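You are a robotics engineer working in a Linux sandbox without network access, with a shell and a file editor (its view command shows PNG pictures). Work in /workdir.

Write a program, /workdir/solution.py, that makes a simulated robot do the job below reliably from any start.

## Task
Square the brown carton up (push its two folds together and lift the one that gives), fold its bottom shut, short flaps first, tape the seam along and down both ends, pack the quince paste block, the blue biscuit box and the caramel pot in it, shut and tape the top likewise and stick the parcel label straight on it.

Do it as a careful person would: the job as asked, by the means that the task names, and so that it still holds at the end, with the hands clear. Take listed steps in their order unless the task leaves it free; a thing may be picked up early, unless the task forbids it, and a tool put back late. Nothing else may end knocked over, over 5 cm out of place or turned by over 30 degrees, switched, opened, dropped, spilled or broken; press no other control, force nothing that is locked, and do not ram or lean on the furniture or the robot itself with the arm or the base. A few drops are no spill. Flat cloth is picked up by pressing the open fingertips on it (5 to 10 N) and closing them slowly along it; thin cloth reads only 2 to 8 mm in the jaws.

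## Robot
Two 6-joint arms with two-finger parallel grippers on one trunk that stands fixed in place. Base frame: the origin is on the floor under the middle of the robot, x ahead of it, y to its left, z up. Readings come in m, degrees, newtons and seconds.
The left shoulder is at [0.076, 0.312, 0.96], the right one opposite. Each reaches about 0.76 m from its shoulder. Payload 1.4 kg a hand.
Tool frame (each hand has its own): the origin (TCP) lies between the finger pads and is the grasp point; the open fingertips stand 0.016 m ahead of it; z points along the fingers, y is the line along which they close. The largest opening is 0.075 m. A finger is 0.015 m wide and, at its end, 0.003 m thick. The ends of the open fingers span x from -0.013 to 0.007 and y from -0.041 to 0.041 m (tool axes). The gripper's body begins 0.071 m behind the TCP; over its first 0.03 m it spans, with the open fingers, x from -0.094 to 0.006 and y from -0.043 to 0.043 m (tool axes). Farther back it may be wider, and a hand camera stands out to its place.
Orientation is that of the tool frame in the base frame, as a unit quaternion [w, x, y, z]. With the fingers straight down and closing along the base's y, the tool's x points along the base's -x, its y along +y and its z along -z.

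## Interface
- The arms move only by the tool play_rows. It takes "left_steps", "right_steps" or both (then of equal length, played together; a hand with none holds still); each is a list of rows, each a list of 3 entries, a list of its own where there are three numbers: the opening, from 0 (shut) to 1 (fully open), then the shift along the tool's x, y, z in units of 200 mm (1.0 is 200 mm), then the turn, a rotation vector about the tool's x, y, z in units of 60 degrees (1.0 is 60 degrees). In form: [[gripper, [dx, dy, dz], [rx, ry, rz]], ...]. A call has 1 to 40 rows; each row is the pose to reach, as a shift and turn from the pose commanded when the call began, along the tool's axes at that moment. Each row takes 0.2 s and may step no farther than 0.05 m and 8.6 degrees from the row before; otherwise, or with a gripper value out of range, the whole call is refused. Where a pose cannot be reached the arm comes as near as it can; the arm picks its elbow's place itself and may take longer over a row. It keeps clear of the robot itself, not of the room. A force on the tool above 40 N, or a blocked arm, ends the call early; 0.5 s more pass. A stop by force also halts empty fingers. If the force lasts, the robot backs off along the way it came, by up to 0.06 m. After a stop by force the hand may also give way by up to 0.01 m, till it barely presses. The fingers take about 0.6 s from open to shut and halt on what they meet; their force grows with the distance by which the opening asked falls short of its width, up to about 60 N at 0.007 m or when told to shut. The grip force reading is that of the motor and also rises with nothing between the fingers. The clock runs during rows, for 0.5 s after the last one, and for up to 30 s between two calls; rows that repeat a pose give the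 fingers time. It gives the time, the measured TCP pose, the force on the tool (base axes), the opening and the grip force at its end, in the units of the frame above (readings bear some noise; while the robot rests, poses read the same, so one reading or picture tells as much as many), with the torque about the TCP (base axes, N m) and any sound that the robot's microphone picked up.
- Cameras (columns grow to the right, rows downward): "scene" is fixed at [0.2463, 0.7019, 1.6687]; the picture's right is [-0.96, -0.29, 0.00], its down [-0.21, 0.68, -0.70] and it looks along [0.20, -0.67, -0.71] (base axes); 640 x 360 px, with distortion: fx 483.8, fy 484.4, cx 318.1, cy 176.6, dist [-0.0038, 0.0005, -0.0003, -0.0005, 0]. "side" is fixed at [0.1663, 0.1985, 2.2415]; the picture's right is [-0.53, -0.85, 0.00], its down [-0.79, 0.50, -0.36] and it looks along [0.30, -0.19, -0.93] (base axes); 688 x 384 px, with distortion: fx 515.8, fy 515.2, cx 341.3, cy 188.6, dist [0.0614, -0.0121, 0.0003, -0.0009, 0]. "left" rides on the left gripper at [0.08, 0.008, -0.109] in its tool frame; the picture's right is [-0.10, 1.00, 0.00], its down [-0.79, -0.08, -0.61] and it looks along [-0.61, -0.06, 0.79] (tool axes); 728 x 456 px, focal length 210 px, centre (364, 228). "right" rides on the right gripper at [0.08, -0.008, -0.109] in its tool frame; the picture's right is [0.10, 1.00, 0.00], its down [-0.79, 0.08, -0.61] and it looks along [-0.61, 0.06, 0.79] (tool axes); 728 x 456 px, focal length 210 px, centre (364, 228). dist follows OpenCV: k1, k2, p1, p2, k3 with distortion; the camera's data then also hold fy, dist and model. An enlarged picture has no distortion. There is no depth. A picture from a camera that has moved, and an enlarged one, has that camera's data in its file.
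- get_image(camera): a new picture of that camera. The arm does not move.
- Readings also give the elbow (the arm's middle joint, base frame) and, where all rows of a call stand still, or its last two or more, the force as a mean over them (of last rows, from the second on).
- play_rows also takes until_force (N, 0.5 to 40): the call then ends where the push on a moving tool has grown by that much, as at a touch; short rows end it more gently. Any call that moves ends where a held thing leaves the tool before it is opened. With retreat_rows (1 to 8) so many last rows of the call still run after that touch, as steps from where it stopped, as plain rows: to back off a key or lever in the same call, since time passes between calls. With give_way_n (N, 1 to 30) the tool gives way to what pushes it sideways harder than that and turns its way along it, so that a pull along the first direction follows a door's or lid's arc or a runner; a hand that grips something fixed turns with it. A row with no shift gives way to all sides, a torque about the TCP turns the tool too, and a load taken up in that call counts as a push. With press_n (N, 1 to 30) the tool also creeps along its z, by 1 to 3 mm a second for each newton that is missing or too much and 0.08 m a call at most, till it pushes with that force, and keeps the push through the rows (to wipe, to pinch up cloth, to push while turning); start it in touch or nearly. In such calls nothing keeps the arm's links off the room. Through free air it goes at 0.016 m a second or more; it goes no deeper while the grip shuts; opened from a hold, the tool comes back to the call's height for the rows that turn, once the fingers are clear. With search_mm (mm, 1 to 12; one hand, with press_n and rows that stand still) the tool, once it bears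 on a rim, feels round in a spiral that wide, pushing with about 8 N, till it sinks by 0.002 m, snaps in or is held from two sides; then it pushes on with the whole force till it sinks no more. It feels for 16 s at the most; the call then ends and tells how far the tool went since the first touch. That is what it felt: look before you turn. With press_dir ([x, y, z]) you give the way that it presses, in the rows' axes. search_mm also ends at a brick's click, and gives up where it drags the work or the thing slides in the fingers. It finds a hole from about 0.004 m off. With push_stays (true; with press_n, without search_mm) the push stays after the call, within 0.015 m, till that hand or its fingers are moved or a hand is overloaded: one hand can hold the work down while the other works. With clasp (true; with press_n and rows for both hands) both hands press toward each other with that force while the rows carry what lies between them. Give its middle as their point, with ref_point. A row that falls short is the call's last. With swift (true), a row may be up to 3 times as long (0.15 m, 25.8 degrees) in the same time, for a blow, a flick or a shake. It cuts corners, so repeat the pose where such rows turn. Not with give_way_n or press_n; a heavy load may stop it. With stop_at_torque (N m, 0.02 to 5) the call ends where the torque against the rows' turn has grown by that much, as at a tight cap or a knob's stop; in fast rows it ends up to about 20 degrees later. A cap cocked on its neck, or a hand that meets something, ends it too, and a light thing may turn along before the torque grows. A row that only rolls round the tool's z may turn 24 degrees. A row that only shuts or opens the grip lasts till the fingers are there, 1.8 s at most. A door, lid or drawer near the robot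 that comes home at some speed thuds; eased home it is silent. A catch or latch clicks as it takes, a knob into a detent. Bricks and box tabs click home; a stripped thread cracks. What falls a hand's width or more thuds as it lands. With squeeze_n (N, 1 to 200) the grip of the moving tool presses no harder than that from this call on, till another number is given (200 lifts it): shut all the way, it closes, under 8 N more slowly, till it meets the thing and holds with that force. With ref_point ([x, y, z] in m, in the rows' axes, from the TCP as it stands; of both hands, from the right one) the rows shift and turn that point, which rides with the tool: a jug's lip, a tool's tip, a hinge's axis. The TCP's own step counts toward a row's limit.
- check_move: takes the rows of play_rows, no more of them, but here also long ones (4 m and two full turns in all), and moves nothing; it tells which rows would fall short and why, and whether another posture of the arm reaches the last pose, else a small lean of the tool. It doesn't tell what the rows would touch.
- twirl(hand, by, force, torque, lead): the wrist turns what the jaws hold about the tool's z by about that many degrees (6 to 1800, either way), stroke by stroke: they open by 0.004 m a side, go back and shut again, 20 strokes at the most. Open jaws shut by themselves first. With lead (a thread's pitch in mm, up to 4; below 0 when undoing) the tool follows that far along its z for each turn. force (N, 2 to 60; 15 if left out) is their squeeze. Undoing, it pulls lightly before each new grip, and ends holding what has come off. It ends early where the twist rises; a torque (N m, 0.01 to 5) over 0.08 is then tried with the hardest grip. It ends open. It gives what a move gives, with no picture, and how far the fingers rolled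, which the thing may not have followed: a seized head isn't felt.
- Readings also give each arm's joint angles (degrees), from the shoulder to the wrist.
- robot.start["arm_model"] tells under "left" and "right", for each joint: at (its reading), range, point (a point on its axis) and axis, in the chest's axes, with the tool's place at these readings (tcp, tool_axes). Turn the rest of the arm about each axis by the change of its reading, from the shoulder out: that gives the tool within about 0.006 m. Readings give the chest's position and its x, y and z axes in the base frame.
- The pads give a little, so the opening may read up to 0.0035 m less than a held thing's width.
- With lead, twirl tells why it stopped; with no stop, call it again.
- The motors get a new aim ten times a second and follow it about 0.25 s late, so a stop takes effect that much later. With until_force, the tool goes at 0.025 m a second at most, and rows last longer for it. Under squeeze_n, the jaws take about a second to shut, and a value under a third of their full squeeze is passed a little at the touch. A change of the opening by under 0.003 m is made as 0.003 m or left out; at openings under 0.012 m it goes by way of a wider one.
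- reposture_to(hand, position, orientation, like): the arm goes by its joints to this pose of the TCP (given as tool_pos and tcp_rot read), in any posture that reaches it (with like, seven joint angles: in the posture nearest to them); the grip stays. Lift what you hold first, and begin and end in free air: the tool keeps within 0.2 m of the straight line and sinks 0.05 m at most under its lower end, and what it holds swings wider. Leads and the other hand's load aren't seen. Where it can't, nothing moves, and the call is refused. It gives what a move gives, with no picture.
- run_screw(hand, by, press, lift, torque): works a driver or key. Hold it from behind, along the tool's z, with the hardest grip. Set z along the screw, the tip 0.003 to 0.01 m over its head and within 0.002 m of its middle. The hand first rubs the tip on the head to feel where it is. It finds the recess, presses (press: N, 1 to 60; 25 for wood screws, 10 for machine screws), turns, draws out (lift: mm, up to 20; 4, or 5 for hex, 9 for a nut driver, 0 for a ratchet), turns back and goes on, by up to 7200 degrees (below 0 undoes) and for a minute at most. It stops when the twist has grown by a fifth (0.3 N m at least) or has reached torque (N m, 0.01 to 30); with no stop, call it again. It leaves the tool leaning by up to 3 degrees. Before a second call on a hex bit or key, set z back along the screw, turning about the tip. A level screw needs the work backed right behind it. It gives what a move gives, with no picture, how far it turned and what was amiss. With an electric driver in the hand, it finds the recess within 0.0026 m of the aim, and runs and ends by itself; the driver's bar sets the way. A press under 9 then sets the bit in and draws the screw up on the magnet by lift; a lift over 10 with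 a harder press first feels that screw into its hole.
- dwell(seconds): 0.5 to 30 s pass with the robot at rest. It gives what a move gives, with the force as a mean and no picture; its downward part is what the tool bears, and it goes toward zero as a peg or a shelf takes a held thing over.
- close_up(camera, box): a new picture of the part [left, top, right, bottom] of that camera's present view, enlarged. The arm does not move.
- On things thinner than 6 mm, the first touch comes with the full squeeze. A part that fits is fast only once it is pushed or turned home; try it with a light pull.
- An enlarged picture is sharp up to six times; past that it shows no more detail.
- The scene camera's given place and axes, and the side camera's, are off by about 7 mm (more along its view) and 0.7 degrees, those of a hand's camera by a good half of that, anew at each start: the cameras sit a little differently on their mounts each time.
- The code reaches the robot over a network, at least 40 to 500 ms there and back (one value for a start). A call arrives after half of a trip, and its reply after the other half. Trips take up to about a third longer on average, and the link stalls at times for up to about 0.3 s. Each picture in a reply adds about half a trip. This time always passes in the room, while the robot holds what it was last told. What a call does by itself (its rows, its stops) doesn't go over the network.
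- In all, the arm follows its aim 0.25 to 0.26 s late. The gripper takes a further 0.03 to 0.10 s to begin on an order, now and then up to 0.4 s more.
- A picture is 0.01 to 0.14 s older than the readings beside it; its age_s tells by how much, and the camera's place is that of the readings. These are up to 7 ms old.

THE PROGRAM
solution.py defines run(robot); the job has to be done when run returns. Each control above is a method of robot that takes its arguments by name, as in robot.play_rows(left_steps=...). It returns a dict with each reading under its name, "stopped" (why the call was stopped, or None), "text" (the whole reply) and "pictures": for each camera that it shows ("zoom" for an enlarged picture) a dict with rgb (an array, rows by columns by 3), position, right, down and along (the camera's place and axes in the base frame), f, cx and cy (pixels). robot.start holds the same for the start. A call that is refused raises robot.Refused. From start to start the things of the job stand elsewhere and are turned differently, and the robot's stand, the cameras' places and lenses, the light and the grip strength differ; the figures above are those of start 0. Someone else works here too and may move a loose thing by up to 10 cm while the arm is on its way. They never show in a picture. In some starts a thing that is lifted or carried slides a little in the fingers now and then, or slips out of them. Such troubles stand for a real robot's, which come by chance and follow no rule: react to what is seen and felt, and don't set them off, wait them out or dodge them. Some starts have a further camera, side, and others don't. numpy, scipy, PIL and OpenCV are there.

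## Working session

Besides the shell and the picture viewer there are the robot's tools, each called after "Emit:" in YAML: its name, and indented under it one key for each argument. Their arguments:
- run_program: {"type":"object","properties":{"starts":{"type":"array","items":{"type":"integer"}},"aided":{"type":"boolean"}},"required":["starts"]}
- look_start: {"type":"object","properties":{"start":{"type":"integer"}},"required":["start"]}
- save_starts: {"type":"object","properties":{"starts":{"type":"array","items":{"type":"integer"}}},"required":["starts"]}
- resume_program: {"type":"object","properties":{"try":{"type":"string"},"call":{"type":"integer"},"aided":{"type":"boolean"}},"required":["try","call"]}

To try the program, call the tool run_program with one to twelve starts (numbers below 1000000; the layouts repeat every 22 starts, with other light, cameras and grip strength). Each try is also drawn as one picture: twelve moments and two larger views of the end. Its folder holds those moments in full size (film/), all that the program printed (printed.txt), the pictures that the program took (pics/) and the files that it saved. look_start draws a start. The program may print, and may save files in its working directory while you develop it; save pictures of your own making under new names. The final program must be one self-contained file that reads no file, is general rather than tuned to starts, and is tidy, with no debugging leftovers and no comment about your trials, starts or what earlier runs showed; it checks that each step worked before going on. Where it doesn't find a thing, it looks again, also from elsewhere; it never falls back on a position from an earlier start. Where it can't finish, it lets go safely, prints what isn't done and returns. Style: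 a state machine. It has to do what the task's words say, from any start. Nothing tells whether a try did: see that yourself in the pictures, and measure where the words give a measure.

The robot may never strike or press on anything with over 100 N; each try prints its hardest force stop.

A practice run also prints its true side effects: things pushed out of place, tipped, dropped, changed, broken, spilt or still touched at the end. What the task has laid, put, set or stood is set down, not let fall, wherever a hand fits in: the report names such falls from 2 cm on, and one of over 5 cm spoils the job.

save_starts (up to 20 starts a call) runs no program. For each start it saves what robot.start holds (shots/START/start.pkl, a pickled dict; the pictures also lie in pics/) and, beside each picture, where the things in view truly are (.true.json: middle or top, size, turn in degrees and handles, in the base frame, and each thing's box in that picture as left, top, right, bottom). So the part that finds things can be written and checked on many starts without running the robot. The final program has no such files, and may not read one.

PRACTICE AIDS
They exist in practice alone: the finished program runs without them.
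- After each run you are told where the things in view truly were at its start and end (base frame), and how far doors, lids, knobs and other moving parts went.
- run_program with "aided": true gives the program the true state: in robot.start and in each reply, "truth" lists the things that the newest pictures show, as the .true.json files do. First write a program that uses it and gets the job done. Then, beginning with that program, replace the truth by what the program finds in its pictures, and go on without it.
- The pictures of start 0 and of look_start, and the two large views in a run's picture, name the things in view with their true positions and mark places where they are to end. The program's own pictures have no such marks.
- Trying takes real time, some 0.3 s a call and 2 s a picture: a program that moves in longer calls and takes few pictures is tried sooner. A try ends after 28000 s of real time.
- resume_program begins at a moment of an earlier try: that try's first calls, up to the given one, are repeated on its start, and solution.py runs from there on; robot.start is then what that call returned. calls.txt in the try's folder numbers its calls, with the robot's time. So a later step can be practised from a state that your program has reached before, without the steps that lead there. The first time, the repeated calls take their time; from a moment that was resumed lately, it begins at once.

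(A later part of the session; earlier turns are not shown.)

```bash
cd /workdir; python3 - <<'E'
import pickle, json, glob
for i in range(40):
    th={}
    for f in glob.glob(f'shots/{i}/pics/*.true.json'):
        for t in json.load(open(f))['things']:
            th.setdefault(t['name'],t)
    s=pickle.load(open(f'shots/{i}/start.pkl','rb'))
    c=th['brown carton']
    def g(n):
        t=th.get(n)
        if not t: return None
        return (t['centre'],t['size'],t['yaw'])
    print(i,'carton',g('brown carton'),'inside',th.get('brown carton inside',{}).get('size'),'chest',s['chest position'],s['left_tool_pos'],s['right_tool_pos'])
    if i<22:
      for n in ['quince paste block','blue biscuit box','caramel pot','parcel label']: print('      ',n,g(n))
    if i==0: print(list(th))
E
```

```text
0 carton ([0.511, -0.118, 0.742], [0.21, 0.101, 0.004], -80.0) inside [0.198, 0.128] chest [-0.0001, 0.0001, 0.9599] [0.3252, 0.5259, 0.9548] [0.3157, -0.1106, 0.9544]
       quince paste block ([0.629, 0.25, 0.758], [0.1, 0.052, 0.036], 25.0)
       blue biscuit box ([0.497, 0.12, 0.761], [0.11, 0.05, 0.042], -5.0)
       caramel pot ([0.458, 0.241, 0.764], [0.054, 0.054, 0.048], 73.0)
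       parcel label ([0.722, 0.029, 0.815], [0.076, 0.114, 0.0], -103.0)
['brown carton', 'quince paste block', 'brown carton inside', 'blue biscuit box', 'caramel pot', 'parcel label', 'brown carton left bottom flap', 'brown carton front bottom flap', 'brown carton left wall', 'brown carton back bottom flap', 'brown carton back wall', 'brown carton left top flap', 'brown carton front top flap', 'brown carton back top flap']
1 carton ([0.447, -0.064, 0.742], [0.21, 0.101, 0.004], -113.0) inside [0.198, 0.128] chest [0.0001, -0.0001, 0.9601] [0.2919, 0.5626, 0.9564] [0.2638, -0.069, 1.0042]
       quince paste block ([0.468, 0.321, 0.758], [0.1, 0.052, 0.036], 143.0)
       blue biscuit box ([0.396, 0.164, 0.761], [0.11, 0.05, 0.042], 11.0)
       caramel pot ([0.505, 0.212, 0.764], [0.054, 0.054, 0.048], -101.0)
       parcel label ([0.624, 0.188, 0.815], [0.076, 0.114, 0.0], -119.0)
2 carton ([0.492, -0.266, 0.742], [0.21, 0.101, 0.004], -84.0) inside [0.198, 0.128] chest [0.0001, 0.0001, 0.9601] [0.2991, 0.3944, 0.9529] [0.2878, -0.2708, 1.0261]
       quince paste block ([0.4, -0.07, 0.758], [0.1, 0.052, 0.036], 143.0)
       blue biscuit box ([0.526, 0.034, 0.761], [0.11, 0.05, 0.042], -80.0)
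       caramel pot ([0.39, 0.123, 0.764], [0.054, 0.054, 0.048], -27.0)
       parcel label ([0.659, -0.113, 0.815], [0.076, 0.114, 0.0], -70.0)
3 carton ([0.483, -0.252, 0.742], [0.21, 0.101, 0.004], -97.0) inside [0.198, 0.128] chest [-0.0001, -0.0002, 0.9601] [0.2912, 0.4214, 1.0071] [0.3283, -0.2193, 0.9548]
       quince paste block ([0.457, 0.197, 0.758], [0.1, 0.052, 0.036], 27.0)
       blue biscuit box ([0.495, -0.01, 0.761], [0.11, 0.05, 0.042], 64.0)
       caramel pot ([0.577, 0.13, 0.764], [0.054, 0.054, 0.048], 35.0)
       parcel label ([0.755, 0.008, 0.815], [0.076, 0.114, 0.0], -111.0)
4 carton ([0.501, -0.182, 0.742], [0.21, 0.101, 0.004], -92.0) inside [0.198, 0.128] chest [-0.0, -0.0, 0.9602] [0.2817, 0.4347, 1.0033] [0.3422, -0.243, 0.9823]
       quince paste block ([0.415, 0.153, 0.758], [0.1, 0.052, 0.036], 79.0)
       blue biscuit box ([0.528, 0.059, 0.761], [0.11, 0.05, 0.042], 1.0)
       caramel pot ([0.717, 0.164, 0.764], [0.054, 0.054, 0.048], 160.0)
       parcel label ([0.702, -0.113, 0.815], [0.076, 0.114, 0.0], -79.0)
5 carton ([0.452, -0.273, 0.742], [0.21, 0.101, 0.004], -72.0) inside [0.198, 0.128] chest [0.0, -0.0001, 0.9599] [0.3015, 0.3991, 0.9541] [0.2782, -0.2798, 1.009]
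       quince paste block ([0.382, -0.014, 0.758], [0.1, 0.052, 0.036], -116.0)
       blue biscuit box ([0.452, 0.155, 0.761], [0.11, 0.05, 0.042], -137.0)
       caramel pot ([0.536, 0.048, 0.764], [0.054, 0.054, 0.048], -176.0)
       parcel label ([0.684, -0.047, 0.815], [0.076, 0.114, 0.0], -108.0)
6 carton ([0.489, -0.178, 0.742], [0.21, 0.101, 0.004], -119.0) inside [0.198, 0.128] chest [0.0002, -0.0, 0.96] [0.272, 0.4538, 0.9532] [0.2847, -0.1735, 1.0161]
       quince paste block ([0.386, 0.178, 0.758], [0.1, 0.052, 0.036], -8.0)
       blue biscuit box ([0.517, 0.248, 0.761], [0.11, 0.05, 0.042], 111.0)
       caramel pot ([0.55, 0.028, 0.764], [0.054, 0.054, 0.048], -96.0)
       parcel label ([0.678, 0.137, 0.815], [0.076, 0.114, 0.0], -62.0)
7 carton ([0.415, -0.142, 0.742], [0.21, 0.101, 0.004], -82.0) inside [0.198, 0.128] chest [0.0, 0.0002, 0.9599] [0.2721, 0.4517, 0.9547] [0.3523, -0.1809, 0.9591]
       quince paste block ([0.509, 0.036, 0.758], [0.1, 0.052, 0.036], -140.0)
       blue biscuit box ([0.568, 0.183, 0.761], [0.11, 0.05, 0.042], -59.0)
       caramel pot ([0.398, 0.159, 0.764], [0.054, 0.054, 0.048], 95.0)
       parcel label ([0.699, 0.11, 0.815], [0.076, 0.114, 0.0], -101.0)
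8 carton ([0.541, -0.153, 0.742], [0.21, 0.101, 0.004], -90.0) inside [0.198, 0.128] chest [-0.0001, 0.0, 0.9597] [0.2739, 0.4457, 0.9549] [0.2859, -0.1728, 1.0061]
       quince paste block ([0.768, 0.151, 0.758], [0.1, 0.052, 0.036], 88.0)
       blue biscuit box ([0.496, 0.056, 0.761], [0.11, 0.05, 0.042], -56.0)
       caramel pot ([0.485, 0.167, 0.764], [0.054, 0.054, 0.048], -101.0)
       parcel label ([0.756, -0.034, 0.815], [0.076, 0.114, 0.0], -100.0)
9 carton ([0.526, -0.291, 0.742], [0.21, 0.101, 0.004], -65.0) inside [0.198, 0.128] chest [-0.0, -0.0001, 0.9603] [0.2979, 0.4056, 0.9522] [0.2863, -0.2714, 1.0159]
       quince paste block ([0.567, -0.072, 0.758], [0.1, 0.052, 0.036], 159.0)
       blue biscuit box ([0.532, 0.201, 0.761], [0.11, 0.05, 0.042], -177.0)
       caramel pot ([0.506, 0.053, 0.764], [0.054, 0.054, 0.048], 170.0)
       parcel label ([0.722, 0.013, 0.815], [0.076, 0.114, 0.0], -65.0)
10 carton ([0.455, -0.154, 0.742], [0.21, 0.101, 0.004], -81.0) inside [0.198, 0.128] chest [0.0, 0.0, 0.96] [0.313, 0.1125, 0.9549] [0.3035, -0.1405, 1.0115]
       quince paste block ([0.459, 0.045, 0.758], [0.1, 0.052, 0.036], -88.0)
       blue biscuit box ([0.495, 0.232, 0.761], [0.11, 0.05, 0.042], -64.0)
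       caramel pot ([0.326, 0.126, 0.764], [0.054, 0.054, 0.048], -66.0)
       parcel label ([0.642, 0.044, 0.815], [0.076, 0.114, 0.0], -95.0)
11 carton ([0.486, -0.162, 0.742], [0.21, 0.101, 0.004], -90.0) inside [0.198, 0.128] chest [0.0, 0.0, 0.9598] [0.2769, 0.4442, 0.9533] [0.3558, -0.2373, 0.9543]
       quince paste block ([0.439, 0.041, 0.758], [0.1, 0.052, 0.036], -58.0)
       blue biscuit box ([0.517, 0.211, 0.761], [0.11, 0.05, 0.042], 54.0)
       caramel pot ([0.538, 0.083, 0.764], [0.054, 0.054, 0.048], 161.0)
       parcel label ([0.696, 0.039, 0.815], [0.076, 0.114, 0.0], -100.0)
12 carton ([0.411, -0.28, 0.742], [0.21, 0.101, 0.004], -92.0) inside [0.198, 0.128] chest [0.0002, -0.0001, 0.9599] [0.2728, 0.0244, 0.9558] [0.2929, -0.3337, 1.0337]
       quince paste block ([0.375, -0.099, 0.758], [0.1, 0.052, 0.036], 145.0)
       blue biscuit box ([0.512, -0.082, 0.761], [0.11, 0.05, 0.042], -44.0)
       caramel pot ([0.483, 0.109, 0.764], [0.054, 0.054, 0.048], -102.0)
       parcel label ([0.651, -0.144, 0.815], [0.076, 0.114, 0.0], -88.0)
13 carton ([0.475, -0.08, 0.742], [0.21, 0.101, 0.004], -90.0) inside [0.198, 0.128] chest [0.0001, 0.0, 0.96] [0.3224, 0.2247, 0.9556] [0.3111, -0.1193, 0.9544]
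       quince paste block ([0.361, 0.182, 0.758], [0.1, 0.052, 0.036], -178.0)
       blue biscuit box ([0.61, 0.275, 0.761], [0.11, 0.05, 0.042], -114.0)
       caramel pot ([0.45, 0.358, 0.764], [0.054, 0.054, 0.048], 125.0)
       parcel label ([0.665, 0.11, 0.815], [0.076, 0.114, 0.0], -90.0)
14 carton ([0.475, -0.18, 0.742], [0.21, 0.101, 0.004], -90.0) inside [0.198, 0.128] chest [0.0002, 0.0001, 0.9599] [0.2831, 0.4322, 0.9942] [0.2886, -0.1673, 1.0061]
       quince paste block ([0.586, 0.156, 0.758], [0.1, 0.052, 0.036], 172.0)
       blue biscuit box ([0.396, 0.177, 0.761], [0.11, 0.05, 0.042], 178.0)
       caramel pot ([0.63, -0.091, 0.764], [0.054, 0.054, 0.048], -176.0)
       parcel label ([0.665, 0.01, 0.815], [0.076, 0.114, 0.0], -90.0)
15 carton ([0.504, -0.199, 0.742], [0.21, 0.101, 0.004], -91.0) inside [0.198, 0.128] chest [-0.0001, 0.0001, 0.9599] [0.2825, 0.4295, 0.9536] [0.29, -0.1659, 1.0206]
       quince paste block ([0.656, 0.097, 0.758], [0.1, 0.052, 0.036], -137.0)
       blue biscuit box ([0.498, 0.011, 0.761], [0.11, 0.05, 0.042], -131.0)
       caramel pot ([0.545, 0.233, 0.764], [0.054, 0.054, 0.048], -57.0)
       parcel label ([0.708, -0.081, 0.815], [0.076, 0.114, 0.0], -90.0)Traceback (most recent call last):
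  File "<stdin>", line 8, in <module>
KeyError: 'brown carton'
```

```bash
cd /workdir; python3 - <<'E'
import pickle, json, glob
for i in range(16,40):
    th={}
    for f in glob.glob(f'shots/{i}/pics/*.true.json'):
        for t in json.load(open(f))['things']:
            th.setdefault(t['name'],t)
    s=pickle.load(open(f'shots/{i}/start.pkl','rb'))
    def g(n):
        t=th.get(n)
        if not t: return None
        return (t.get('centre',t.get('top')),t.get('yaw'))
    print(i,'carton',g('brown carton'),'inside',g('brown carton inside'),s['left_tool_pos'],s['right_tool_pos'], list(s['pictures']))
    if i<24:
      print('      ',[g(n) for n in ['quince paste block','blue biscuit box','caramel pot','parcel label']])
for i in range(40):
    s=pickle.load(open(f'shots/{i}/start.pkl','rb'))
    print(i,[(c,p['position'].round(2).tolist(),p['f'],p['rgb'].shape[:2]) for c,p in s['pictures'].items() if c in('scene','side')])
E
```

```text
16 carton None inside ([0.504, -0.186, 0.813], -99.0) [0.3141, 0.112, 0.955] [0.3233, -0.2281, 0.9936] ['scene', 'right', 'left', 'side']
       [([0.43, 0.005, 0.758], -6.0), ([0.61, 0.052, 0.761], -167.0), ([0.384, 0.144, 0.764], 163.0), ([0.715, 0.01, 0.815], -90.0)]
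17 carton ([0.452, -0.148, 0.742], -76.0) inside ([0.409, -0.16, 0.813], -76.0) [0.3352, 0.5147, 0.9545] [0.307, -0.1297, 0.9922] ['scene', 'right', 'left', 'side']
       [([0.464, 0.109, 0.758], -156.0), ([0.675, 0.213, 0.761], -93.0), ([0.479, 0.22, 0.764], 71.0), ([0.67, 0.068, 0.815], -93.0)]
18 carton ([0.5, -0.276, 0.742], -76.0) inside ([0.457, -0.287, 0.813], -76.0) [0.3025, 0.3895, 0.9534] [0.2861, -0.2717, 0.955] ['scene', 'right', 'left', 'side']
       [([0.38, -0.03, 0.758], 18.0), ([0.501, -0.059, 0.761], -91.0), ([0.558, 0.065, 0.764], -84.0), ([0.665, -0.085, 0.815], -72.0)]
19 carton ([0.425, -0.08, 0.742], -90.0) inside ([0.38, -0.08, 0.813], -90.0) [0.3265, 0.2253, 0.9544] [0.3176, -0.0899, 0.9538] ['scene', 'right', 'left', 'side']
       [([0.511, 0.296, 0.758], -148.0), ([0.32, 0.164, 0.761], 138.0), ([0.375, 0.326, 0.764], -109.0), ([0.615, 0.11, 0.815], -90.0)]
20 carton None inside ([0.448, -0.139, 0.813], -85.0) [0.3189, 0.096, 0.9551] [0.3556, -0.1707, 0.954] ['scene', 'right', 'left', 'side']
       [([0.351, 0.084, 0.758], -114.0), ([0.494, 0.097, 0.761], 32.0), ([0.385, 0.242, 0.764], -4.0), ([0.63, 0.049, 0.815], -114.0)]
21 carton ([0.455, -0.134, 0.742], -63.0) inside ([0.415, -0.154, 0.813], -63.0) [0.3541, 0.1766, 0.9555] [0.3419, -0.197, 0.9543] ['scene', 'right', 'left', 'side']
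       [([0.389, 0.071, 0.758], 145.0), ([0.535, 0.156, 0.761], 152.0), ([0.389, 0.191, 0.764], -143.0), ([0.668, 0.186, 0.815], -100.0)]
22 carton None inside ([0.467, -0.125, 0.813], -80.0) [0.2888, 0.1639, 1.001] [0.2599, -0.0798, 0.9963] ['scene', 'right', 'left', 'side']
       [([0.629, 0.25, 0.758], 25.0), ([0.497, 0.12, 0.761], -5.0), ([0.458, 0.241, 0.764], 73.0), ([0.722, 0.029, 0.815], -103.0)]
23 carton ([0.447, -0.064, 0.742], -113.0) inside ([0.406, -0.047, 0.813], -113.0) [0.3425, 0.203, 0.9824] [0.3165, -0.1086, 0.9545] ['scene', 'right', 'left', 'side']
       [([0.468, 0.321, 0.758], 143.0), ([0.396, 0.164, 0.761], 11.0), ([0.505, 0.212, 0.764], -101.0), ([0.624, 0.188, 0.815], -119.0)]
24 carton ([0.492, -0.266, 0.742], -84.0) inside ([0.448, -0.271, 0.813], -84.0) [0.3009, 0.3954, 0.9529] [0.3173, -0.3124, 0.9549] ['scene', 'right', 'left', 'side']
25 carton ([0.483, -0.252, 0.742], -97.0) inside ([0.439, -0.246, 0.813], -97.0) [0.2913, 0.4203, 0.9835] [0.3399, -0.2008, 0.9788] ['scene', 'right', 'left', 'side']
26 carton ([0.501, -0.182, 0.742], -92.0) inside ([0.457, -0.181, 0.813], -92.0) [0.2811, 0.4352, 0.952] [0.2938, -0.1587, 0.9917] ['scene', 'right', 'left', 'side']
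27 carton ([0.452, -0.273, 0.742], -72.0) inside ([0.409, -0.287, 0.813], -72.0) [0.3018, 0.3988, 0.9526] [0.3169, -0.2353, 0.9547] ['scene', 'right', 'left', 'side']
28 carton ([0.489, -0.178, 0.742], -119.0) inside ([0.45, -0.156, 0.813], -119.0) [0.2715, 0.4532, 0.9538] [0.2975, -0.1506, 1.0122] ['scene', 'right', 'left', 'side']
29 carton ([0.415, -0.142, 0.742], -82.0) inside ([0.371, -0.148, 0.813], -82.0) [0.272, 0.4506, 1.0215] [0.3046, -0.1381, 1.0008] ['scene', 'right', 'left', 'side']
30 carton ([0.541, -0.153, 0.742], -90.0) inside ([0.496, -0.153, 0.813], -90.0) [0.2747, 0.4454, 1.0122] [0.3048, -0.1337, 1.0148] ['scene', 'right', 'left', 'side']
31 carton ([0.526, -0.291, 0.742], -65.0) inside ([0.485, -0.31, 0.813], -65.0) [0.2965, 0.4046, 0.9528] [0.3043, -0.2511, 1.017] ['scene', 'right', 'left', 'side']
32 carton ([0.455, -0.154, 0.742], -81.0) inside ([0.411, -0.161, 0.813], -81.0) [0.3178, 0.0983, 0.9769] [0.31, -0.1271, 1.0013] ['scene', 'right', 'left', 'side']
33 carton ([0.486, -0.162, 0.742], -90.0) inside ([0.441, -0.161, 0.813], -90.0) [0.2767, 0.4426, 1.0051] [0.2847, -0.1742, 0.9915] ['scene', 'right', 'left', 'side']
34 carton ([0.411, -0.28, 0.742], -92.0) inside ([0.367, -0.279, 0.813], -92.0) [0.3078, 0.3756, 0.951] [0.3575, -0.3019, 0.9544] ['scene', 'right', 'left', 'side']
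35 carton ([0.475, -0.08, 0.742], -90.0) inside ([0.43, -0.08, 0.813], -90.0) [0.241, 0.4869, 0.9866] [0.3236, -0.084, 0.9542] ['scene', 'right', 'left', 'side']
36 carton ([0.475, -0.18, 0.742], -90.0) inside ([0.43, -0.18, 0.813], -90.0) [0.2811, 0.4311, 0.9764] [0.3602, -0.262, 0.9551] ['scene', 'right', 'left', 'side']
37 carton ([0.504, -0.199, 0.742], -91.0) inside ([0.459, -0.198, 0.813], -91.0) [0.283, 0.4298, 0.9985] [0.3151, -0.2376, 1.0006] ['scene', 'right', 'left', 'side']
38 carton None inside ([0.504, -0.186, 0.813], -99.0) [0.3232, 0.0837, 0.9553] [0.3244, -0.2265, 1.0034] ['scene', 'right', 'left', 'side']
39 carton ([0.452, -0.148, 0.742], -76.0) inside ([0.409, -0.16, 0.813], -76.0) [0.3353, 0.5145, 0.9549] [0.3102, -0.1227, 0.9803] ['scene', 'right', 'left', 'side']
0 [('scene', [0.25, 0.7, 1.67], 483.8, (360, 640)), ('side', [0.17, 0.2, 2.24], 515.8, (384, 688))]
1 [('scene', [0.2, 0.62, 1.67], 478.9, (360, 640)), ('side', [0.53, 0.12, 1.85], 483.7, (384, 688))]
2 [('scene', [-0.05, -0.84, 1.49], 483.8, (360, 640)), ('side', [0.11, -0.57, 2.2], 515.8, (384, 688))]
3 [('scene', [0.08, 0.6, 1.98], 428.6, (360, 640)), ('side', [0.78, 0.08, 1.83], 480.2, (384, 688))]
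4 [('scene', [0.28, -1.04, 1.64], 483.8, (360, 640)), ('side', [0.32, 0.03, 1.84], 445.1, (384, 688))]
5 [('scene', [-0.06, 0.52, 2.04], 431.6, (360, 640)), ('side', [0.27, -0.08, 1.93], 449.0, (384, 688))]
6 [('scene', [0.39, -0.74, 1.5], 483.8, (360, 640)), ('side', [0.31, 0.16, 1.83], 415.3, (384, 688))]
7 [('scene', [0.27, 0.64, 1.59], 483.8, (360, 640)), ('side', [0.2, 0.15, 2.17], 515.8, (384, 688))]
8 [('scene', [0.41, -0.69, 1.53], 483.8, (360, 640)), ('side', [0.45, -0.03, 1.86], 345.3, (384, 688))]
9 [('scene', [0.44, -0.9, 1.51], 477.9, (360, 640)), ('side', [0.35, -0.32, 1.88], 515.8, (384, 688))]
10 [('scene', [0.24, -0.77, 1.45], 483.8, (360, 640)), ('side', [0.63, -0.13, 1.81], 515.8, (384, 688))]
11 [('scene', [0.19, 0.58, 1.67], 323.2, (360, 640)), ('side', [0.12, 0.18, 2.22], 515.8, (384, 688))]
12 [('scene', [0.07, -0.89, 1.47], 483.8, (360, 640)), ('side', [0.17, -0.01, 1.77], 443.1, (384, 688))]
13 [('scene', [0.36, -0.77, 1.45], 483.8, (360, 640)), ('side', [0.56, 0.06, 1.86], 423.7, (384, 688))]
14 [('scene', [0.08, 0.39, 1.73], 317.8, (360, 640)), ('side', [0.55, -0.04, 1.91], 395.4, (384, 688))]
15 [('scene', [0.09, 0.42, 1.72], 431.0, (360, 640)), ('side', [0.29, -0.24, 1.9], 478.6, (384, 688))]
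16 [('scene', [0.47, -0.89, 1.42], 483.8, (360, 640)), ('side', [0.38, -0.39, 1.77], 515.8, (384, 688))]
17 [('scene', [0.18, 0.6, 1.73], 321.2, (360, 640)), ('side', [0.75, 0.05, 1.91], 507.3, (384, 688))]
18 [('scene', [0.04, 0.45, 1.63], 483.8, (360, 640)), ('side', [0.19, -0.08, 1.87], 515.8, (384, 688))]
19 [('scene', [0.21, -0.78, 1.4], 483.8, (360, 640)), ('side', [0.56, 0.16, 1.83], 364.5, (384, 688))]
20 [('scene', [0.35, -0.73, 1.6], 483.8, (360, 640)), ('side', [0.79, 0.01, 1.78], 507.8, (384, 688))]
21 [('scene', [0.28, -0.72, 1.47], 483.8, (360, 640)), ('side', [0.05, 0.06, 2.05], 515.8, (384, 688))]
22 [('scene', [0.32, -0.99, 1.78], 483.8, (360, 640)), ('side', [0.34, -0.35, 1.79], 515.8, (384, 688))]
23 [('scene', [0.91, 0.4, 1.52], 465.2, (360, 640)), ('side', [0.08, 0.16, 2.07], 515.8, (384, 688))]
24 [('scene', [0.06, 0.37, 1.74], 415.6, (360, 640)), ('side', [0.6, -0.06, 1.96], 515.8, (384, 688))]
25 [('scene', [0.26, -0.69, 1.58], 483.8, (360, 640)), ('side', [0.79, -0.26, 1.81], 448.0, (384, 688))]
26 [('scene', [0.36, 0.58, 1.64], 471.8, (360, 640)), ('side', [0.4, -0.13, 1.84], 472.7, (384, 688))]
27 [('scene', [0.43, -0.93, 1.49], 483.8, (360, 640)), ('side', [0.66, 0.01, 1.92], 515.8, (384, 688))]
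28 [('scene', [0.25, 0.62, 1.59], 483.8, (360, 640)), ('side', [0.56, -0.17, 1.85], 437.3, (384, 688))]
29 [('scene', [0.05, -0.61, 1.47], 483.8, (360, 640)), ('side', [0.58, 0.0, 1.84], 311.4, (384, 688))]
30 [('scene', [0.4, 0.66, 1.62], 483.8, (360, 640)), ('side', [0.36, -0.25, 1.82], 515.8, (384, 688))]
31 [('scene', [0.34, -0.94, 1.42], 483.8, (360, 640)), ('side', [0.31, -0.19, 1.9], 489.1, (384, 688))]
32 [('scene', [0.23, -0.78, 1.93], 483.8, (360, 640)), ('side', [0.74, 0.09, 1.77], 515.8, (384, 688))]
33 [('scene', [0.19, 0.53, 1.71], 313.8, (360, 640)), ('side', [0.3, -0.22, 1.9], 515.8, (384, 688))]
34 [('scene', [-0.07, -1.08, 1.76], 483.8, (360, 640)), ('side', [0.28, -0.2, 1.92], 405.1, (384, 688))]
35 [('scene', [0.24, 0.68, 1.65], 430.0, (360, 640)), ('side', [0.82, 0.14, 1.84], 494.7, (384, 688))]
36 [('scene', [0.34, -0.84, 1.49], 483.8, (360, 640)), ('side', [0.23, 0.11, 1.87], 367.5, (384, 688))]
37 [('scene', [0.11, 0.38, 1.75], 299.7, (360, 640)), ('side', [0.32, -0.17, 1.91], 452.5, (384, 688))]
38 [('scene', [0.44, -0.69, 1.63], 483.8, (360, 640)), ('side', [0.36, 0.03, 1.78], 431.0, (384, 688))]
39 [('scene', [-0.09, 0.61, 2.04], 483.8, (360, 640)), ('side', [0.69, 0.01, 1.92], 461.4, (384, 688))]
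```

```bash
cd /workdir; cat > solution.py <<'E'
import numpy as np
from PIL import Image
def run(robot):
    print([m for m in dir(robot) if not m.startswith('_')])
    boxes={'card':[400,5,640,260],'cardA':[440,10,560,110],'cardB':[510,60,640,170],'cardC':[400,80,520,180],'cardD':[470,130,590,240],'gun':[360,235,550,360],'label':[290,55,390,140],'carton':[195,130,410,315],'carton2':[280,230,410,315],'carton3':[195,130,330,225]}
    for n,b in boxes.items():
        r=robot.close_up(camera='scene',box=b)
        p=r['pictures']['zoom']
        print(n,{k:(v.shape if k=='rgb' else v) for k,v in p.items()}, list(r['pictures']), r.get('t'))
        Image.fromarray(p['rgb']).save(f'z_{n}.png')
    print(r['text'])
    print(r.keys())
    r=robot.get_image(camera='side')
    print(r['text'], r.keys())
    r=robot.play_rows(right_steps=[[1,[0,0,-0.1],[0,0,0]]])
    print(r['text'], r.keys(), list(r['pictures']))
    print(r.get('truth'))
    r=robot.check_move(right_steps=[[1,[0,0,-0.1],[0,0,0]],[1,[-3,0,-0.1],[0,0,0]]])
    print(r)
E
```

```text
(no output)
```

Emit:
run_program:
  starts: [12]
  aided: true

```text
start 12: the program ran to its end; ended at 4 s after 13 calls; force stops 0; side effects: none; picture: runs/003_start12/film.png
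truly, at the start (base frame, m): brown carton middle [0.411, -0.28, 0.742], turned -92.0 degrees; quince paste block middle [0.375, -0.099, 0.758], turned 145.0 degrees; brown carton inside top [0.367, -0.279, 0.813], turned -92.0 degrees; blue biscuit box middle [0.512, -0.082, 0.761], turned -44.0 degrees; caramel pot middle [0.483, 0.109, 0.764], turned -102.0 degrees; parcel label middle [0.651, -0.144, 0.815], turned -88.0 degrees; brown carton back bottom flap middle [0.32, -0.417, 0.751], turned to 0.0 degrees (shut 90.0, open 0.0); brown carton front bottom flap middle [0.325, -0.277, 0.742], turned to 0.0 degrees (shut 90.0, open 0.0); brown carton left bottom flap middle [0.33, -0.242, 0.748], turned to 0.0 degrees (shut 90.0, open 0.0); brown carton right bottom flap middle [0.322, -0.452, 0.744], turned to -0.0 degrees (shut 90.0, open 0.0); brown carton back wall middle [0.406, -0.42, 0.751], turned to 178.0 degrees (shut 90.0, open 0.0); brown carton left wall middle [0.413, -0.245, 0.748], turned to 2.0 degrees (shut 90.0, open 0.0); brown carton right wall middle [0.405, -0.455, 0.744], turned to 2.0 degrees (shut 90.0, open 0.0); brown carton back top flap middle [0.492, -0.423, 0.751], turned to 0.0 degrees (shut 90.0, open 0.0); brown carton left top flap middle [0.495, -0.248, 0.748], turned to 0.0 degrees (shut 90.0, open 0.0); brown carton front top flap middle [0.498, -0.283, 0.742], turned to 0.0 degrees (shut 90.0, open 0.0)
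truly, at the end (base frame, m): brown carton middle [0.411, -0.28, 0.742], turned -92.0 degrees; quince paste block middle [0.375, -0.099, 0.758], turned 145.0 degrees; brown carton inside top [0.367, -0.279, 0.813], turned -92.0 degrees; blue biscuit box middle [0.512, -0.082, 0.761], turned -44.0 degrees; caramel pot middle [0.483, 0.109, 0.764], turned -102.0 degrees; parcel label middle [0.651, -0.144, 0.815], turned -88.0 degrees; brown carton back bottom flap middle [0.32, -0.417, 0.751], turned to 0.0 degrees (shut 90.0, open 0.0); brown carton front bottom flap middle [0.325, -0.277, 0.742], turned to 0.0 degrees (shut 90.0, open 0.0); brown carton left bottom flap middle [0.33, -0.242, 0.748], turned to 0.0 degrees (shut 90.0, open 0.0); brown carton right bottom flap middle [0.322, -0.452, 0.744], turned to -0.0 degrees (shut 90.0, open 0.0); brown carton back wall middle [0.406, -0.42, 0.751], turned to 178.0 degrees (shut 90.0, open 0.0); brown carton left wall middle [0.413, -0.245, 0.748], turned to 2.0 degrees (shut 90.0, open 0.0); brown carton right wall middle [0.405, -0.455, 0.744], turned to 2.0 degrees (shut 90.0, open 0.0); brown carton back top flap middle [0.492, -0.423, 0.751], turned to 0.0 degrees (shut 90.0, open 0.0); brown carton left top flap middle [0.495, -0.248, 0.748], turned to 0.0 degrees (shut 90.0, open 0.0); brown carton front top flap middle [0.498, -0.283, 0.742], turned to 0.0 degrees (shut 90.0, open 0.0)
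truly, parts that move: brown carton back bottom flap turns from 90 (shut) to 0 (open) degrees: 0 at the start, 0 to 0 on the way, 0 at the end; brown carton front bottom flap turns from 90 (shut) to 0 (open) degrees: 0 at the start, 0 to 0 on the way, 0 at the end; brown carton left bottom flap turns from 90 (shut) to 0 (open) degrees: 0 at the start, 0 to 0 on the way, 0 at the end; brown carton right bottom flap turns from 90 (shut) to 0 (open) degrees: -0 at the start, -0 to -0 on the way, -0 at the end; brown carton back wall turns from 90 (shut) to 0 (open) degrees: 178 at the start, 178 to 178 on the way, 178 at the end; brown carton left wall turns from 90 (shut) to 0 (open) degrees: 2 at the start, 2 to 2 on the way, 2 at the end; brown carton right wall turns from 90 (shut) to 0 (open) degrees: 2 at the start, 2 to 2 on the way, 2 at the end; brown carton back top flap turns from 90 (shut) to 0 (open) degrees: 0 at the start, 0 to 0 on the way, 0 at the end
 'foot_top_z': [0.74, 0.782]}, {'name': 'caramel pot', 'centre': [0.483, 0.109, 0.764], 'size': [0.054, 0.054, 0.048], 'yaw': -102.0, 'tilt': 0, 'foot_top_z': [0.74, 0.788]}, {'name': 'parcel label', 'centre': [0.651, -0.144, 0.815], 'size': [0.076, 0.114, 0.0], 'yaw': -88.0, 'tilt': 0, 'foot_top_z': [0.814, 0.816]}, {'name': 'brown carton back bottom flap', 'centre': [0.32, -0.417, 0.751], 'handles': [[0.291, -0.45, 0.751]], 'moves': 'turns', 'axis': [-0.04, -1.0, 0.0], 'pivot': [0.355, -0.418, 0.751], 'now': 0.0, 'shut_open': [90.0, 0.0]}, {'name': 'brown carton front bottom flap', 'centre': [0.325, -0.277, 0.742], 'handles': [[0.299, -0.242, 0.742]], 'moves': 'turns', 'axis': [0.04, 1.0, 0.0], 'pivot': [0.361, -0.278, 0.742], 'now': 0.0, 'shut_open': [90.0, 0.0]}, {'name': 'brown carton left bottom flap',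 'centre': [0.33, -0.242, 0.748], 'handles': [[0.302, -0.263, 0.749]], 'moves': 'turns', 'axis': [-0.04, -1.0, 0.03], 'pivot': [0.366, -0.243, 0.748], 'now': 0.0, 'shut_open': [90.0, 0.0]}, {'name': 'brown carton right bottom flap', 'centre': [0.322, -0.452, 0.744], 'handles': [[0.296, -0.429, 0.743]], 'moves': 'turns', 'axis': [0.04, 1.0, -0.03], 'pivot': [0.358, -0.453, 0.744], 'now': -0.0, 'shut_open': [90.0, 0.0]}, {'name': 'brown carton back wall', 'centre': [0.406, -0.42, 0.751], 'moves': 'turns', 'axis': [-1.0, 0.04, 0.0], 'pivot': [0.402, -0.525, 0.749], 'now': 178.0, 'shut_open': [90.0, 0.0]}, {'name': 'brown carton left wall', 'centre': [0.413, -0.245, 0.748], 'moves': 'turns', 'axis': [-1.0, 0.04, 0.0], 'pivot': [0.41, -0.315, 0.749], 'now': 2.0, 'shut_open': [90.0, 0.0]}, {'name': 'brown carton right wall', 'centre': [0.405, -0.455, 0.744], 'moves': 'turns', 'axis': [-1.0, 0.04, 0.0], 'pivot': [0.407, -0.385, 0.743], 'now': 2.0, 'shut_open': [90.0, 0.0]}, {'name': 'brown carton back top flap', 'centre': [0.492, -0.423, 0.751], 'handles': [[0.52, -0.424, 0.751]], 'moves': 'turns', 'axis': [0.04, 1.0, 0.0], 'pivot': [0.457, -0.422, 0.751], 'now': 0.0, 'shut_open': [90.0, 0.0]}, {'name': 'brown carton left top flap', 'centre': [0.495, -0.248, 0.748], 'handles': [[0.522, -0.249, 0.748]], 'moves': 'turns', 'axis': [0.04, 1.0, -0.03], 'pivot': [0.459, -0.247, 0.748], 'now': 0.0, 'shut_open': [90.0, 0.0]}, {'name': 'brown carton front top flap', 'centre': [0.498, -0.283, 0.742], 'handles': [[0.525, -0.284, 0.742]], 'moves': 'turns', 'axis': [-0.04, -1.0, 0.0], 'pivot': [0.462, -0.282, 0.742], 'now': 0.0, 'shut_open': [90.0, 0.0]}], 'pictures': {}}
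```

```bash
cd /workdir; ls -R runs/003_start12 | head -80; cut -c1-600 runs/003_start12/printed.txt; cat runs/003_start12/calls.txt | cut -c1-200
```

```text
runs/003_start12:
calls.txt
film
film.png
pics
printed.txt
solution.py
z_card.png
z_cardA.png
z_cardB.png
z_cardC.png
z_cardD.png
z_carton.png
z_carton2.png
z_carton3.png
z_gun.png
z_label.png

runs/003_start12/film:
00_0s.png
01_0s.png
02_0s.png
03_0s.png
04_0s.png
05_0s.png
06_4s.png
07_4s.png
08_4s.png
09_4s.png
10_4s.png
11_4s.png

runs/003_start12/pics:
000_left.json
000_left.png
000_right.json
000_right.png
000_scene.json
000_scene.png
000_side.json
000_side.png
001_zoom.json
001_zoom.png
002_zoom.json
002_zoom.png
003_zoom.json
003_zoom.png
004_zoom.json
004_zoom.png
005_zoom.json
005_zoom.png
006_zoom.json
006_zoom.png
007_zoom.json
007_zoom.png
008_zoom.json
008_zoom.png
009_zoom.json
009_zoom.png
010_zoom.json
010_zoom.png
011_side.json
011_side.png
['Refused', 'start']
card {'position': array([ 0.0661, -0.8865,  1.468 ]), 'right': array([ 0.7951, -0.6065,  0.    ]), 'down': array([-0.4197, -0.5501, -0.722 ]), 'along': array([ 0.4379,  0.574 , -0.6919]), 'f': 679.4, 'cx': 176.2, 'cy': 241.0, 'age_s': 0.039, 'rgb': (358, 640, 3)} ['zoom'] None
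cardA {'position': array([ 0.0661, -0.8865,  1.468 ]), 'right': array([ 0.7951, -0.6065,  0.    ]), 'down': array([-0.4197, -0.5501, -0.722 ]), 'along': array([ 0.4379,  0.574 , -0.6919]), 'f': 1733.2, 'cx': -332.7, 'cy': 596.6, 'age_s': 0.042, 'rgb': (358, 640, 3)} ['zoom'] None
cardB {'position': array([ 0.0661, -0.8865,  1.468 ]), 'right': array([ 0.7951, -0.6065,  0.    ]), 'down': array([-0.4197, -0.5501, -0.722 ]), 'along': array([ 0.4379,  0.574 , -0.6919]), 'f': 1574.7, 'cx': -434.7, 'cy': 379.5, 'age_s': 0.045, 'rgb': (358, 640, 3)} ['zoom'] None
cardC {'position': array([ 0.0661, -0.8865,  1.468 ]), 'right': array([ 0.7951, -0.6065,  0.    ]), 'down': array([-0.4197, -0.5501, -0.722 ]), 'along': array([ 0.4379,  0.574 , -0.6919]), 'f': 1734.6, 'cx': -189.5, 'cy': 346.1, 'age_s': 0.039, 'rgb': (358, 640, 3)} ['zoom'] None
cardD {'position': array([ 0.0661, -0.8865,  1.468 ]), 'right': array([ 0.7951, -0.6065,  0.    ]), 'down': array([-0.4197, -0.5501, -0.722 ]), 'along': array([ 0.4379,  0.574 , -0.6919]), 'f': 1575.9, 'cx': -371.5, 'cy': 151.6, 'age_s': 0.042, 'rgb': (358, 640, 3)} ['zoom'] None
gun {'position': array([ 0.0661, -0.8865,  1.468 ]), 'right': array([ 0.7951, -0.6065,  0.    ]), 'down': array([-0.4197, -0.5501, -0.722 ]), 'along': array([ 0.4379,  0.574 , -0.6919]), 'f': 1384.8, 'cx': -72.7, 'cy': -167.1, 'age_s': 0.045, 'rgb': (358, 640, 3)} ['zoom'] None
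label {'position': array([ 0.0661, -0.8865,  1.468 ]), 'right': array([ 0.7951, -0.6065,  0.    ]), 'down': array([-0.4197, -0.5501, -0.722 ]), 'along': array([ 0.4379,  0.574 , -0.6919]), 'f': 2041.5, 'cx': 227.3, 'cy': 512.6, 'age_s': 0.058, 'rgb': (358, 640, 3)} ['zoom'] None
carton {'position': array([ 0.0661, -0.8865,  1.468 ]), 'right': array([ 0.7951, -0.6065,  0.    ]), 'down': array([-0.4197, -0.5501, -0.722 ]), 'along': array([ 0.4379,  0.574 , -0.6919]), 'f': 937.8, 'cx': 350.1, 'cy': 90.1, 'age_s': 0.071, 'rgb': (358, 640, 3)} ['zoom'] None
carton2 {'position': array([ 0.0661, -0.8865,  1.468 ]), 'right': array([ 0.7951, -0.6065,  0.    ]), 'down': array([-0.4197, -0.5501, -0.722 ]), 'along': array([ 0.4379,  0.574 , -0.6919]), 'f': 2039.5, 'cx': 206.3, 'cy': -224.9, 'age_s': 0.074, 'rgb': (358, 640, 3)} ['zoom'] None
carton3 {'position': array([ 0.0661, -0.8865,  1.468 ]), 'right': array([ 0.7951, -0.6065,  0.    ]), 'down': array([-0.4197, -0.5501, -0.722 ]), 'along': array([ 0.4379,  0.574 , -0.6919]), 'f': 1826.7, 'cx': 529.8, 'cy': 175.7, 'age_s': 0.097, 'rgb': (358, 640, 3)} ['zoom'] None
3.78 times; it has an f, cx and cy of its own
dict_keys(['stopped', 'text', '3.78 times; it has an f, cx and cy of its own', 'truth', 'pictures'])
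taken dict_keys(['stopped', 'text', 'taken', 'truth', 'pictures'])
t: 3.7
left_tool_pos: [0.2728, 0.0244, 0.9558]
left_tcp_rot: [0.003, 0.002, 1.0, -0.001]
left_wrist_force: [-0.1, 0.3, 1.2]
left_moment: [-0.01, -0.01, 0.06]
left_opening: 0.075
left_gripper_force: 0.1
left_joint angles: [47.1, 23.0, 0.0, 82.3, 74.4, 90.2, 47.0]
left_elbow: [0.1441, 0.2101, 1.203]
right_tool_pos: [0.293, -0.3336, 1.0337]
right_tcp_rot: [0.001, -0.004, 1.0, 0.002]
right_wrist_force: [-0.9, 0.6, -0.1]
right_moment: [0.02, -0.02, 0.0]
right_opening: 0.075
right_gripper_force: 0.0
right_joint angles: [-7.0, 2.5, 0.0, 89.7, 87.7, 89.7, -7.5]
right_elbow: [0.091, -0.3039, 1.2241]
right hand out of reach, approached as far as the arm can: row 1 (row 1: joint 4 at its end (1 is at the shoulder); short by 0.019 m and 0.0 degrees)
right joints allow a turn about the tool's z of: [110.0, -90.0]
chest position: [0.0002, -0.0001, 0.9599]
chest axes: [[1.0, 0.0, 0.0], [0.0, 1.0, 0.0], [0.0, 0.0, 1.0]] dict_keys(['stopped', 'text', 't', 'left_tool_pos', 'left_tcp_rot', 'left_wrist_force', 'left_moment', 'left_opening', 'left_gripper_force', 'left_joint angles', 'left_elbow', 'right_tool_pos', 'right_tcp_rot', 'right_wrist_force', 'right_moment', 'right_opening', 'right_gripper_force', 'right_joint angles', 'right_elbow', 'right hand out of reach, approached as far as the arm can', "right joints allow a turn about the tool's z of", 'chest position', 'chest axes', 'truth', 'pictures']) []
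[{'name': 'brown carton', 'centre': [0.411, -0.28, 0.742], 'size': [0.21, 0.101, 0.004], 'yaw': -92.0, 'tilt': 0, 'foot_top_z': [0.74, 0.743]}, {'name': 'quince paste block', 'centre': [0.375, -0.099, 0.758], 'size': [0.1, 0.052, 0.036], 'yaw': 145.0, 'tilt': 0, 'foot_top_z': [0.74, 0.776]}, {'name': 'brown carton inside', 'top': [0.367, -0.279, 0.813], 'size': [0.198, 0.128], 'yaw': -92.0}, {'name': 'blue biscuit box', 'centre': [0.512, -0.082, 0.761], 'size': [0.11, 0.05, 0.042], 'yaw': -44.0, 'tilt': 0, 'foot_top_z': [0.74, 0.782]}, {'name': 'caramel pot', 'centre': [0.483, 0.109, 0.764], '
{'stopped': None, 'text': 'right hand would fall short: row 1, 2 (row 1: joint 4 at its end (1 is at the shoulder); short by 0.02 m and 0.0 degrees; no clear posture reaches the last pose from here)', 'right hand would fall short': 'row 1, 2 (row 1: joint 4 at its end (1 is at the shoulder); short by 0.02 m and 0.0 degrees; no clear posture reaches the last pose from here)', 'truth': [{'name': 'brown carton', 'centre': [0.411, -0.28, 0.742], 'size': [0.21, 0.101, 0.004], 'yaw': -92.0, 'tilt': 0, 'foot_top_z': [0.74, 0.743]}, {'name': 'quince paste block', 'centre': [0.375, -0.099, 0.758], 'siz
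1 0.1 s close_up
2 0.4 s close_up
3 0.6 s close_up
4 0.9 s close_up
5 1.2 s close_up
6 1.4 s close_up
7 1.7 s close_up
8 2.0 s close_up
9 2.3 s close_up
10 2.6 s close_up
11 2.8 s get_image
12 3.7 s play_rows
13 3.8 s check_move
```

```bash
cd /workdir; cat > mont.py <<'E'
import sys
from PIL import Image, ImageDraw
def mont(files,out,cols=3,size=None):
    ims=[Image.open(f).convert('RGB') for f in files]
    if size: ims=[im.resize((size,int(size*im.size[1]/im.size[0]))) for im in ims]
    w=max(i.size[0] for i in ims); h=max(i.size[1] for i in ims)
    W=Image.new('RGB',(w*cols,h*((len(ims)+cols-1)//cols)))
    for j,im in enumerate(ims):
        W.paste(im,((j%cols)*w,(j//cols)*h))
        ImageDraw.Draw(W).text(((j%cols)*w+3,(j//cols)*h+3),files[j].split('/')[-1],fill=(255,255,0))
    W.save(out)
if __name__=='__main__':
    a=sys.argv[1:]
    cols=3; size=None; out='/tmp/m.png'
    while a[0].startswith('-'):
        if a[0]=='-c': cols=int(a[1])
        if a[0]=='-s': size=int(a[1])
        if a[0]=='-o': out=a[1]
        a=a[2:]
    mont(a,out,cols,size)
E
python3 mont.py runs/003_start12/z_*.png
```

```text
(no output)
```

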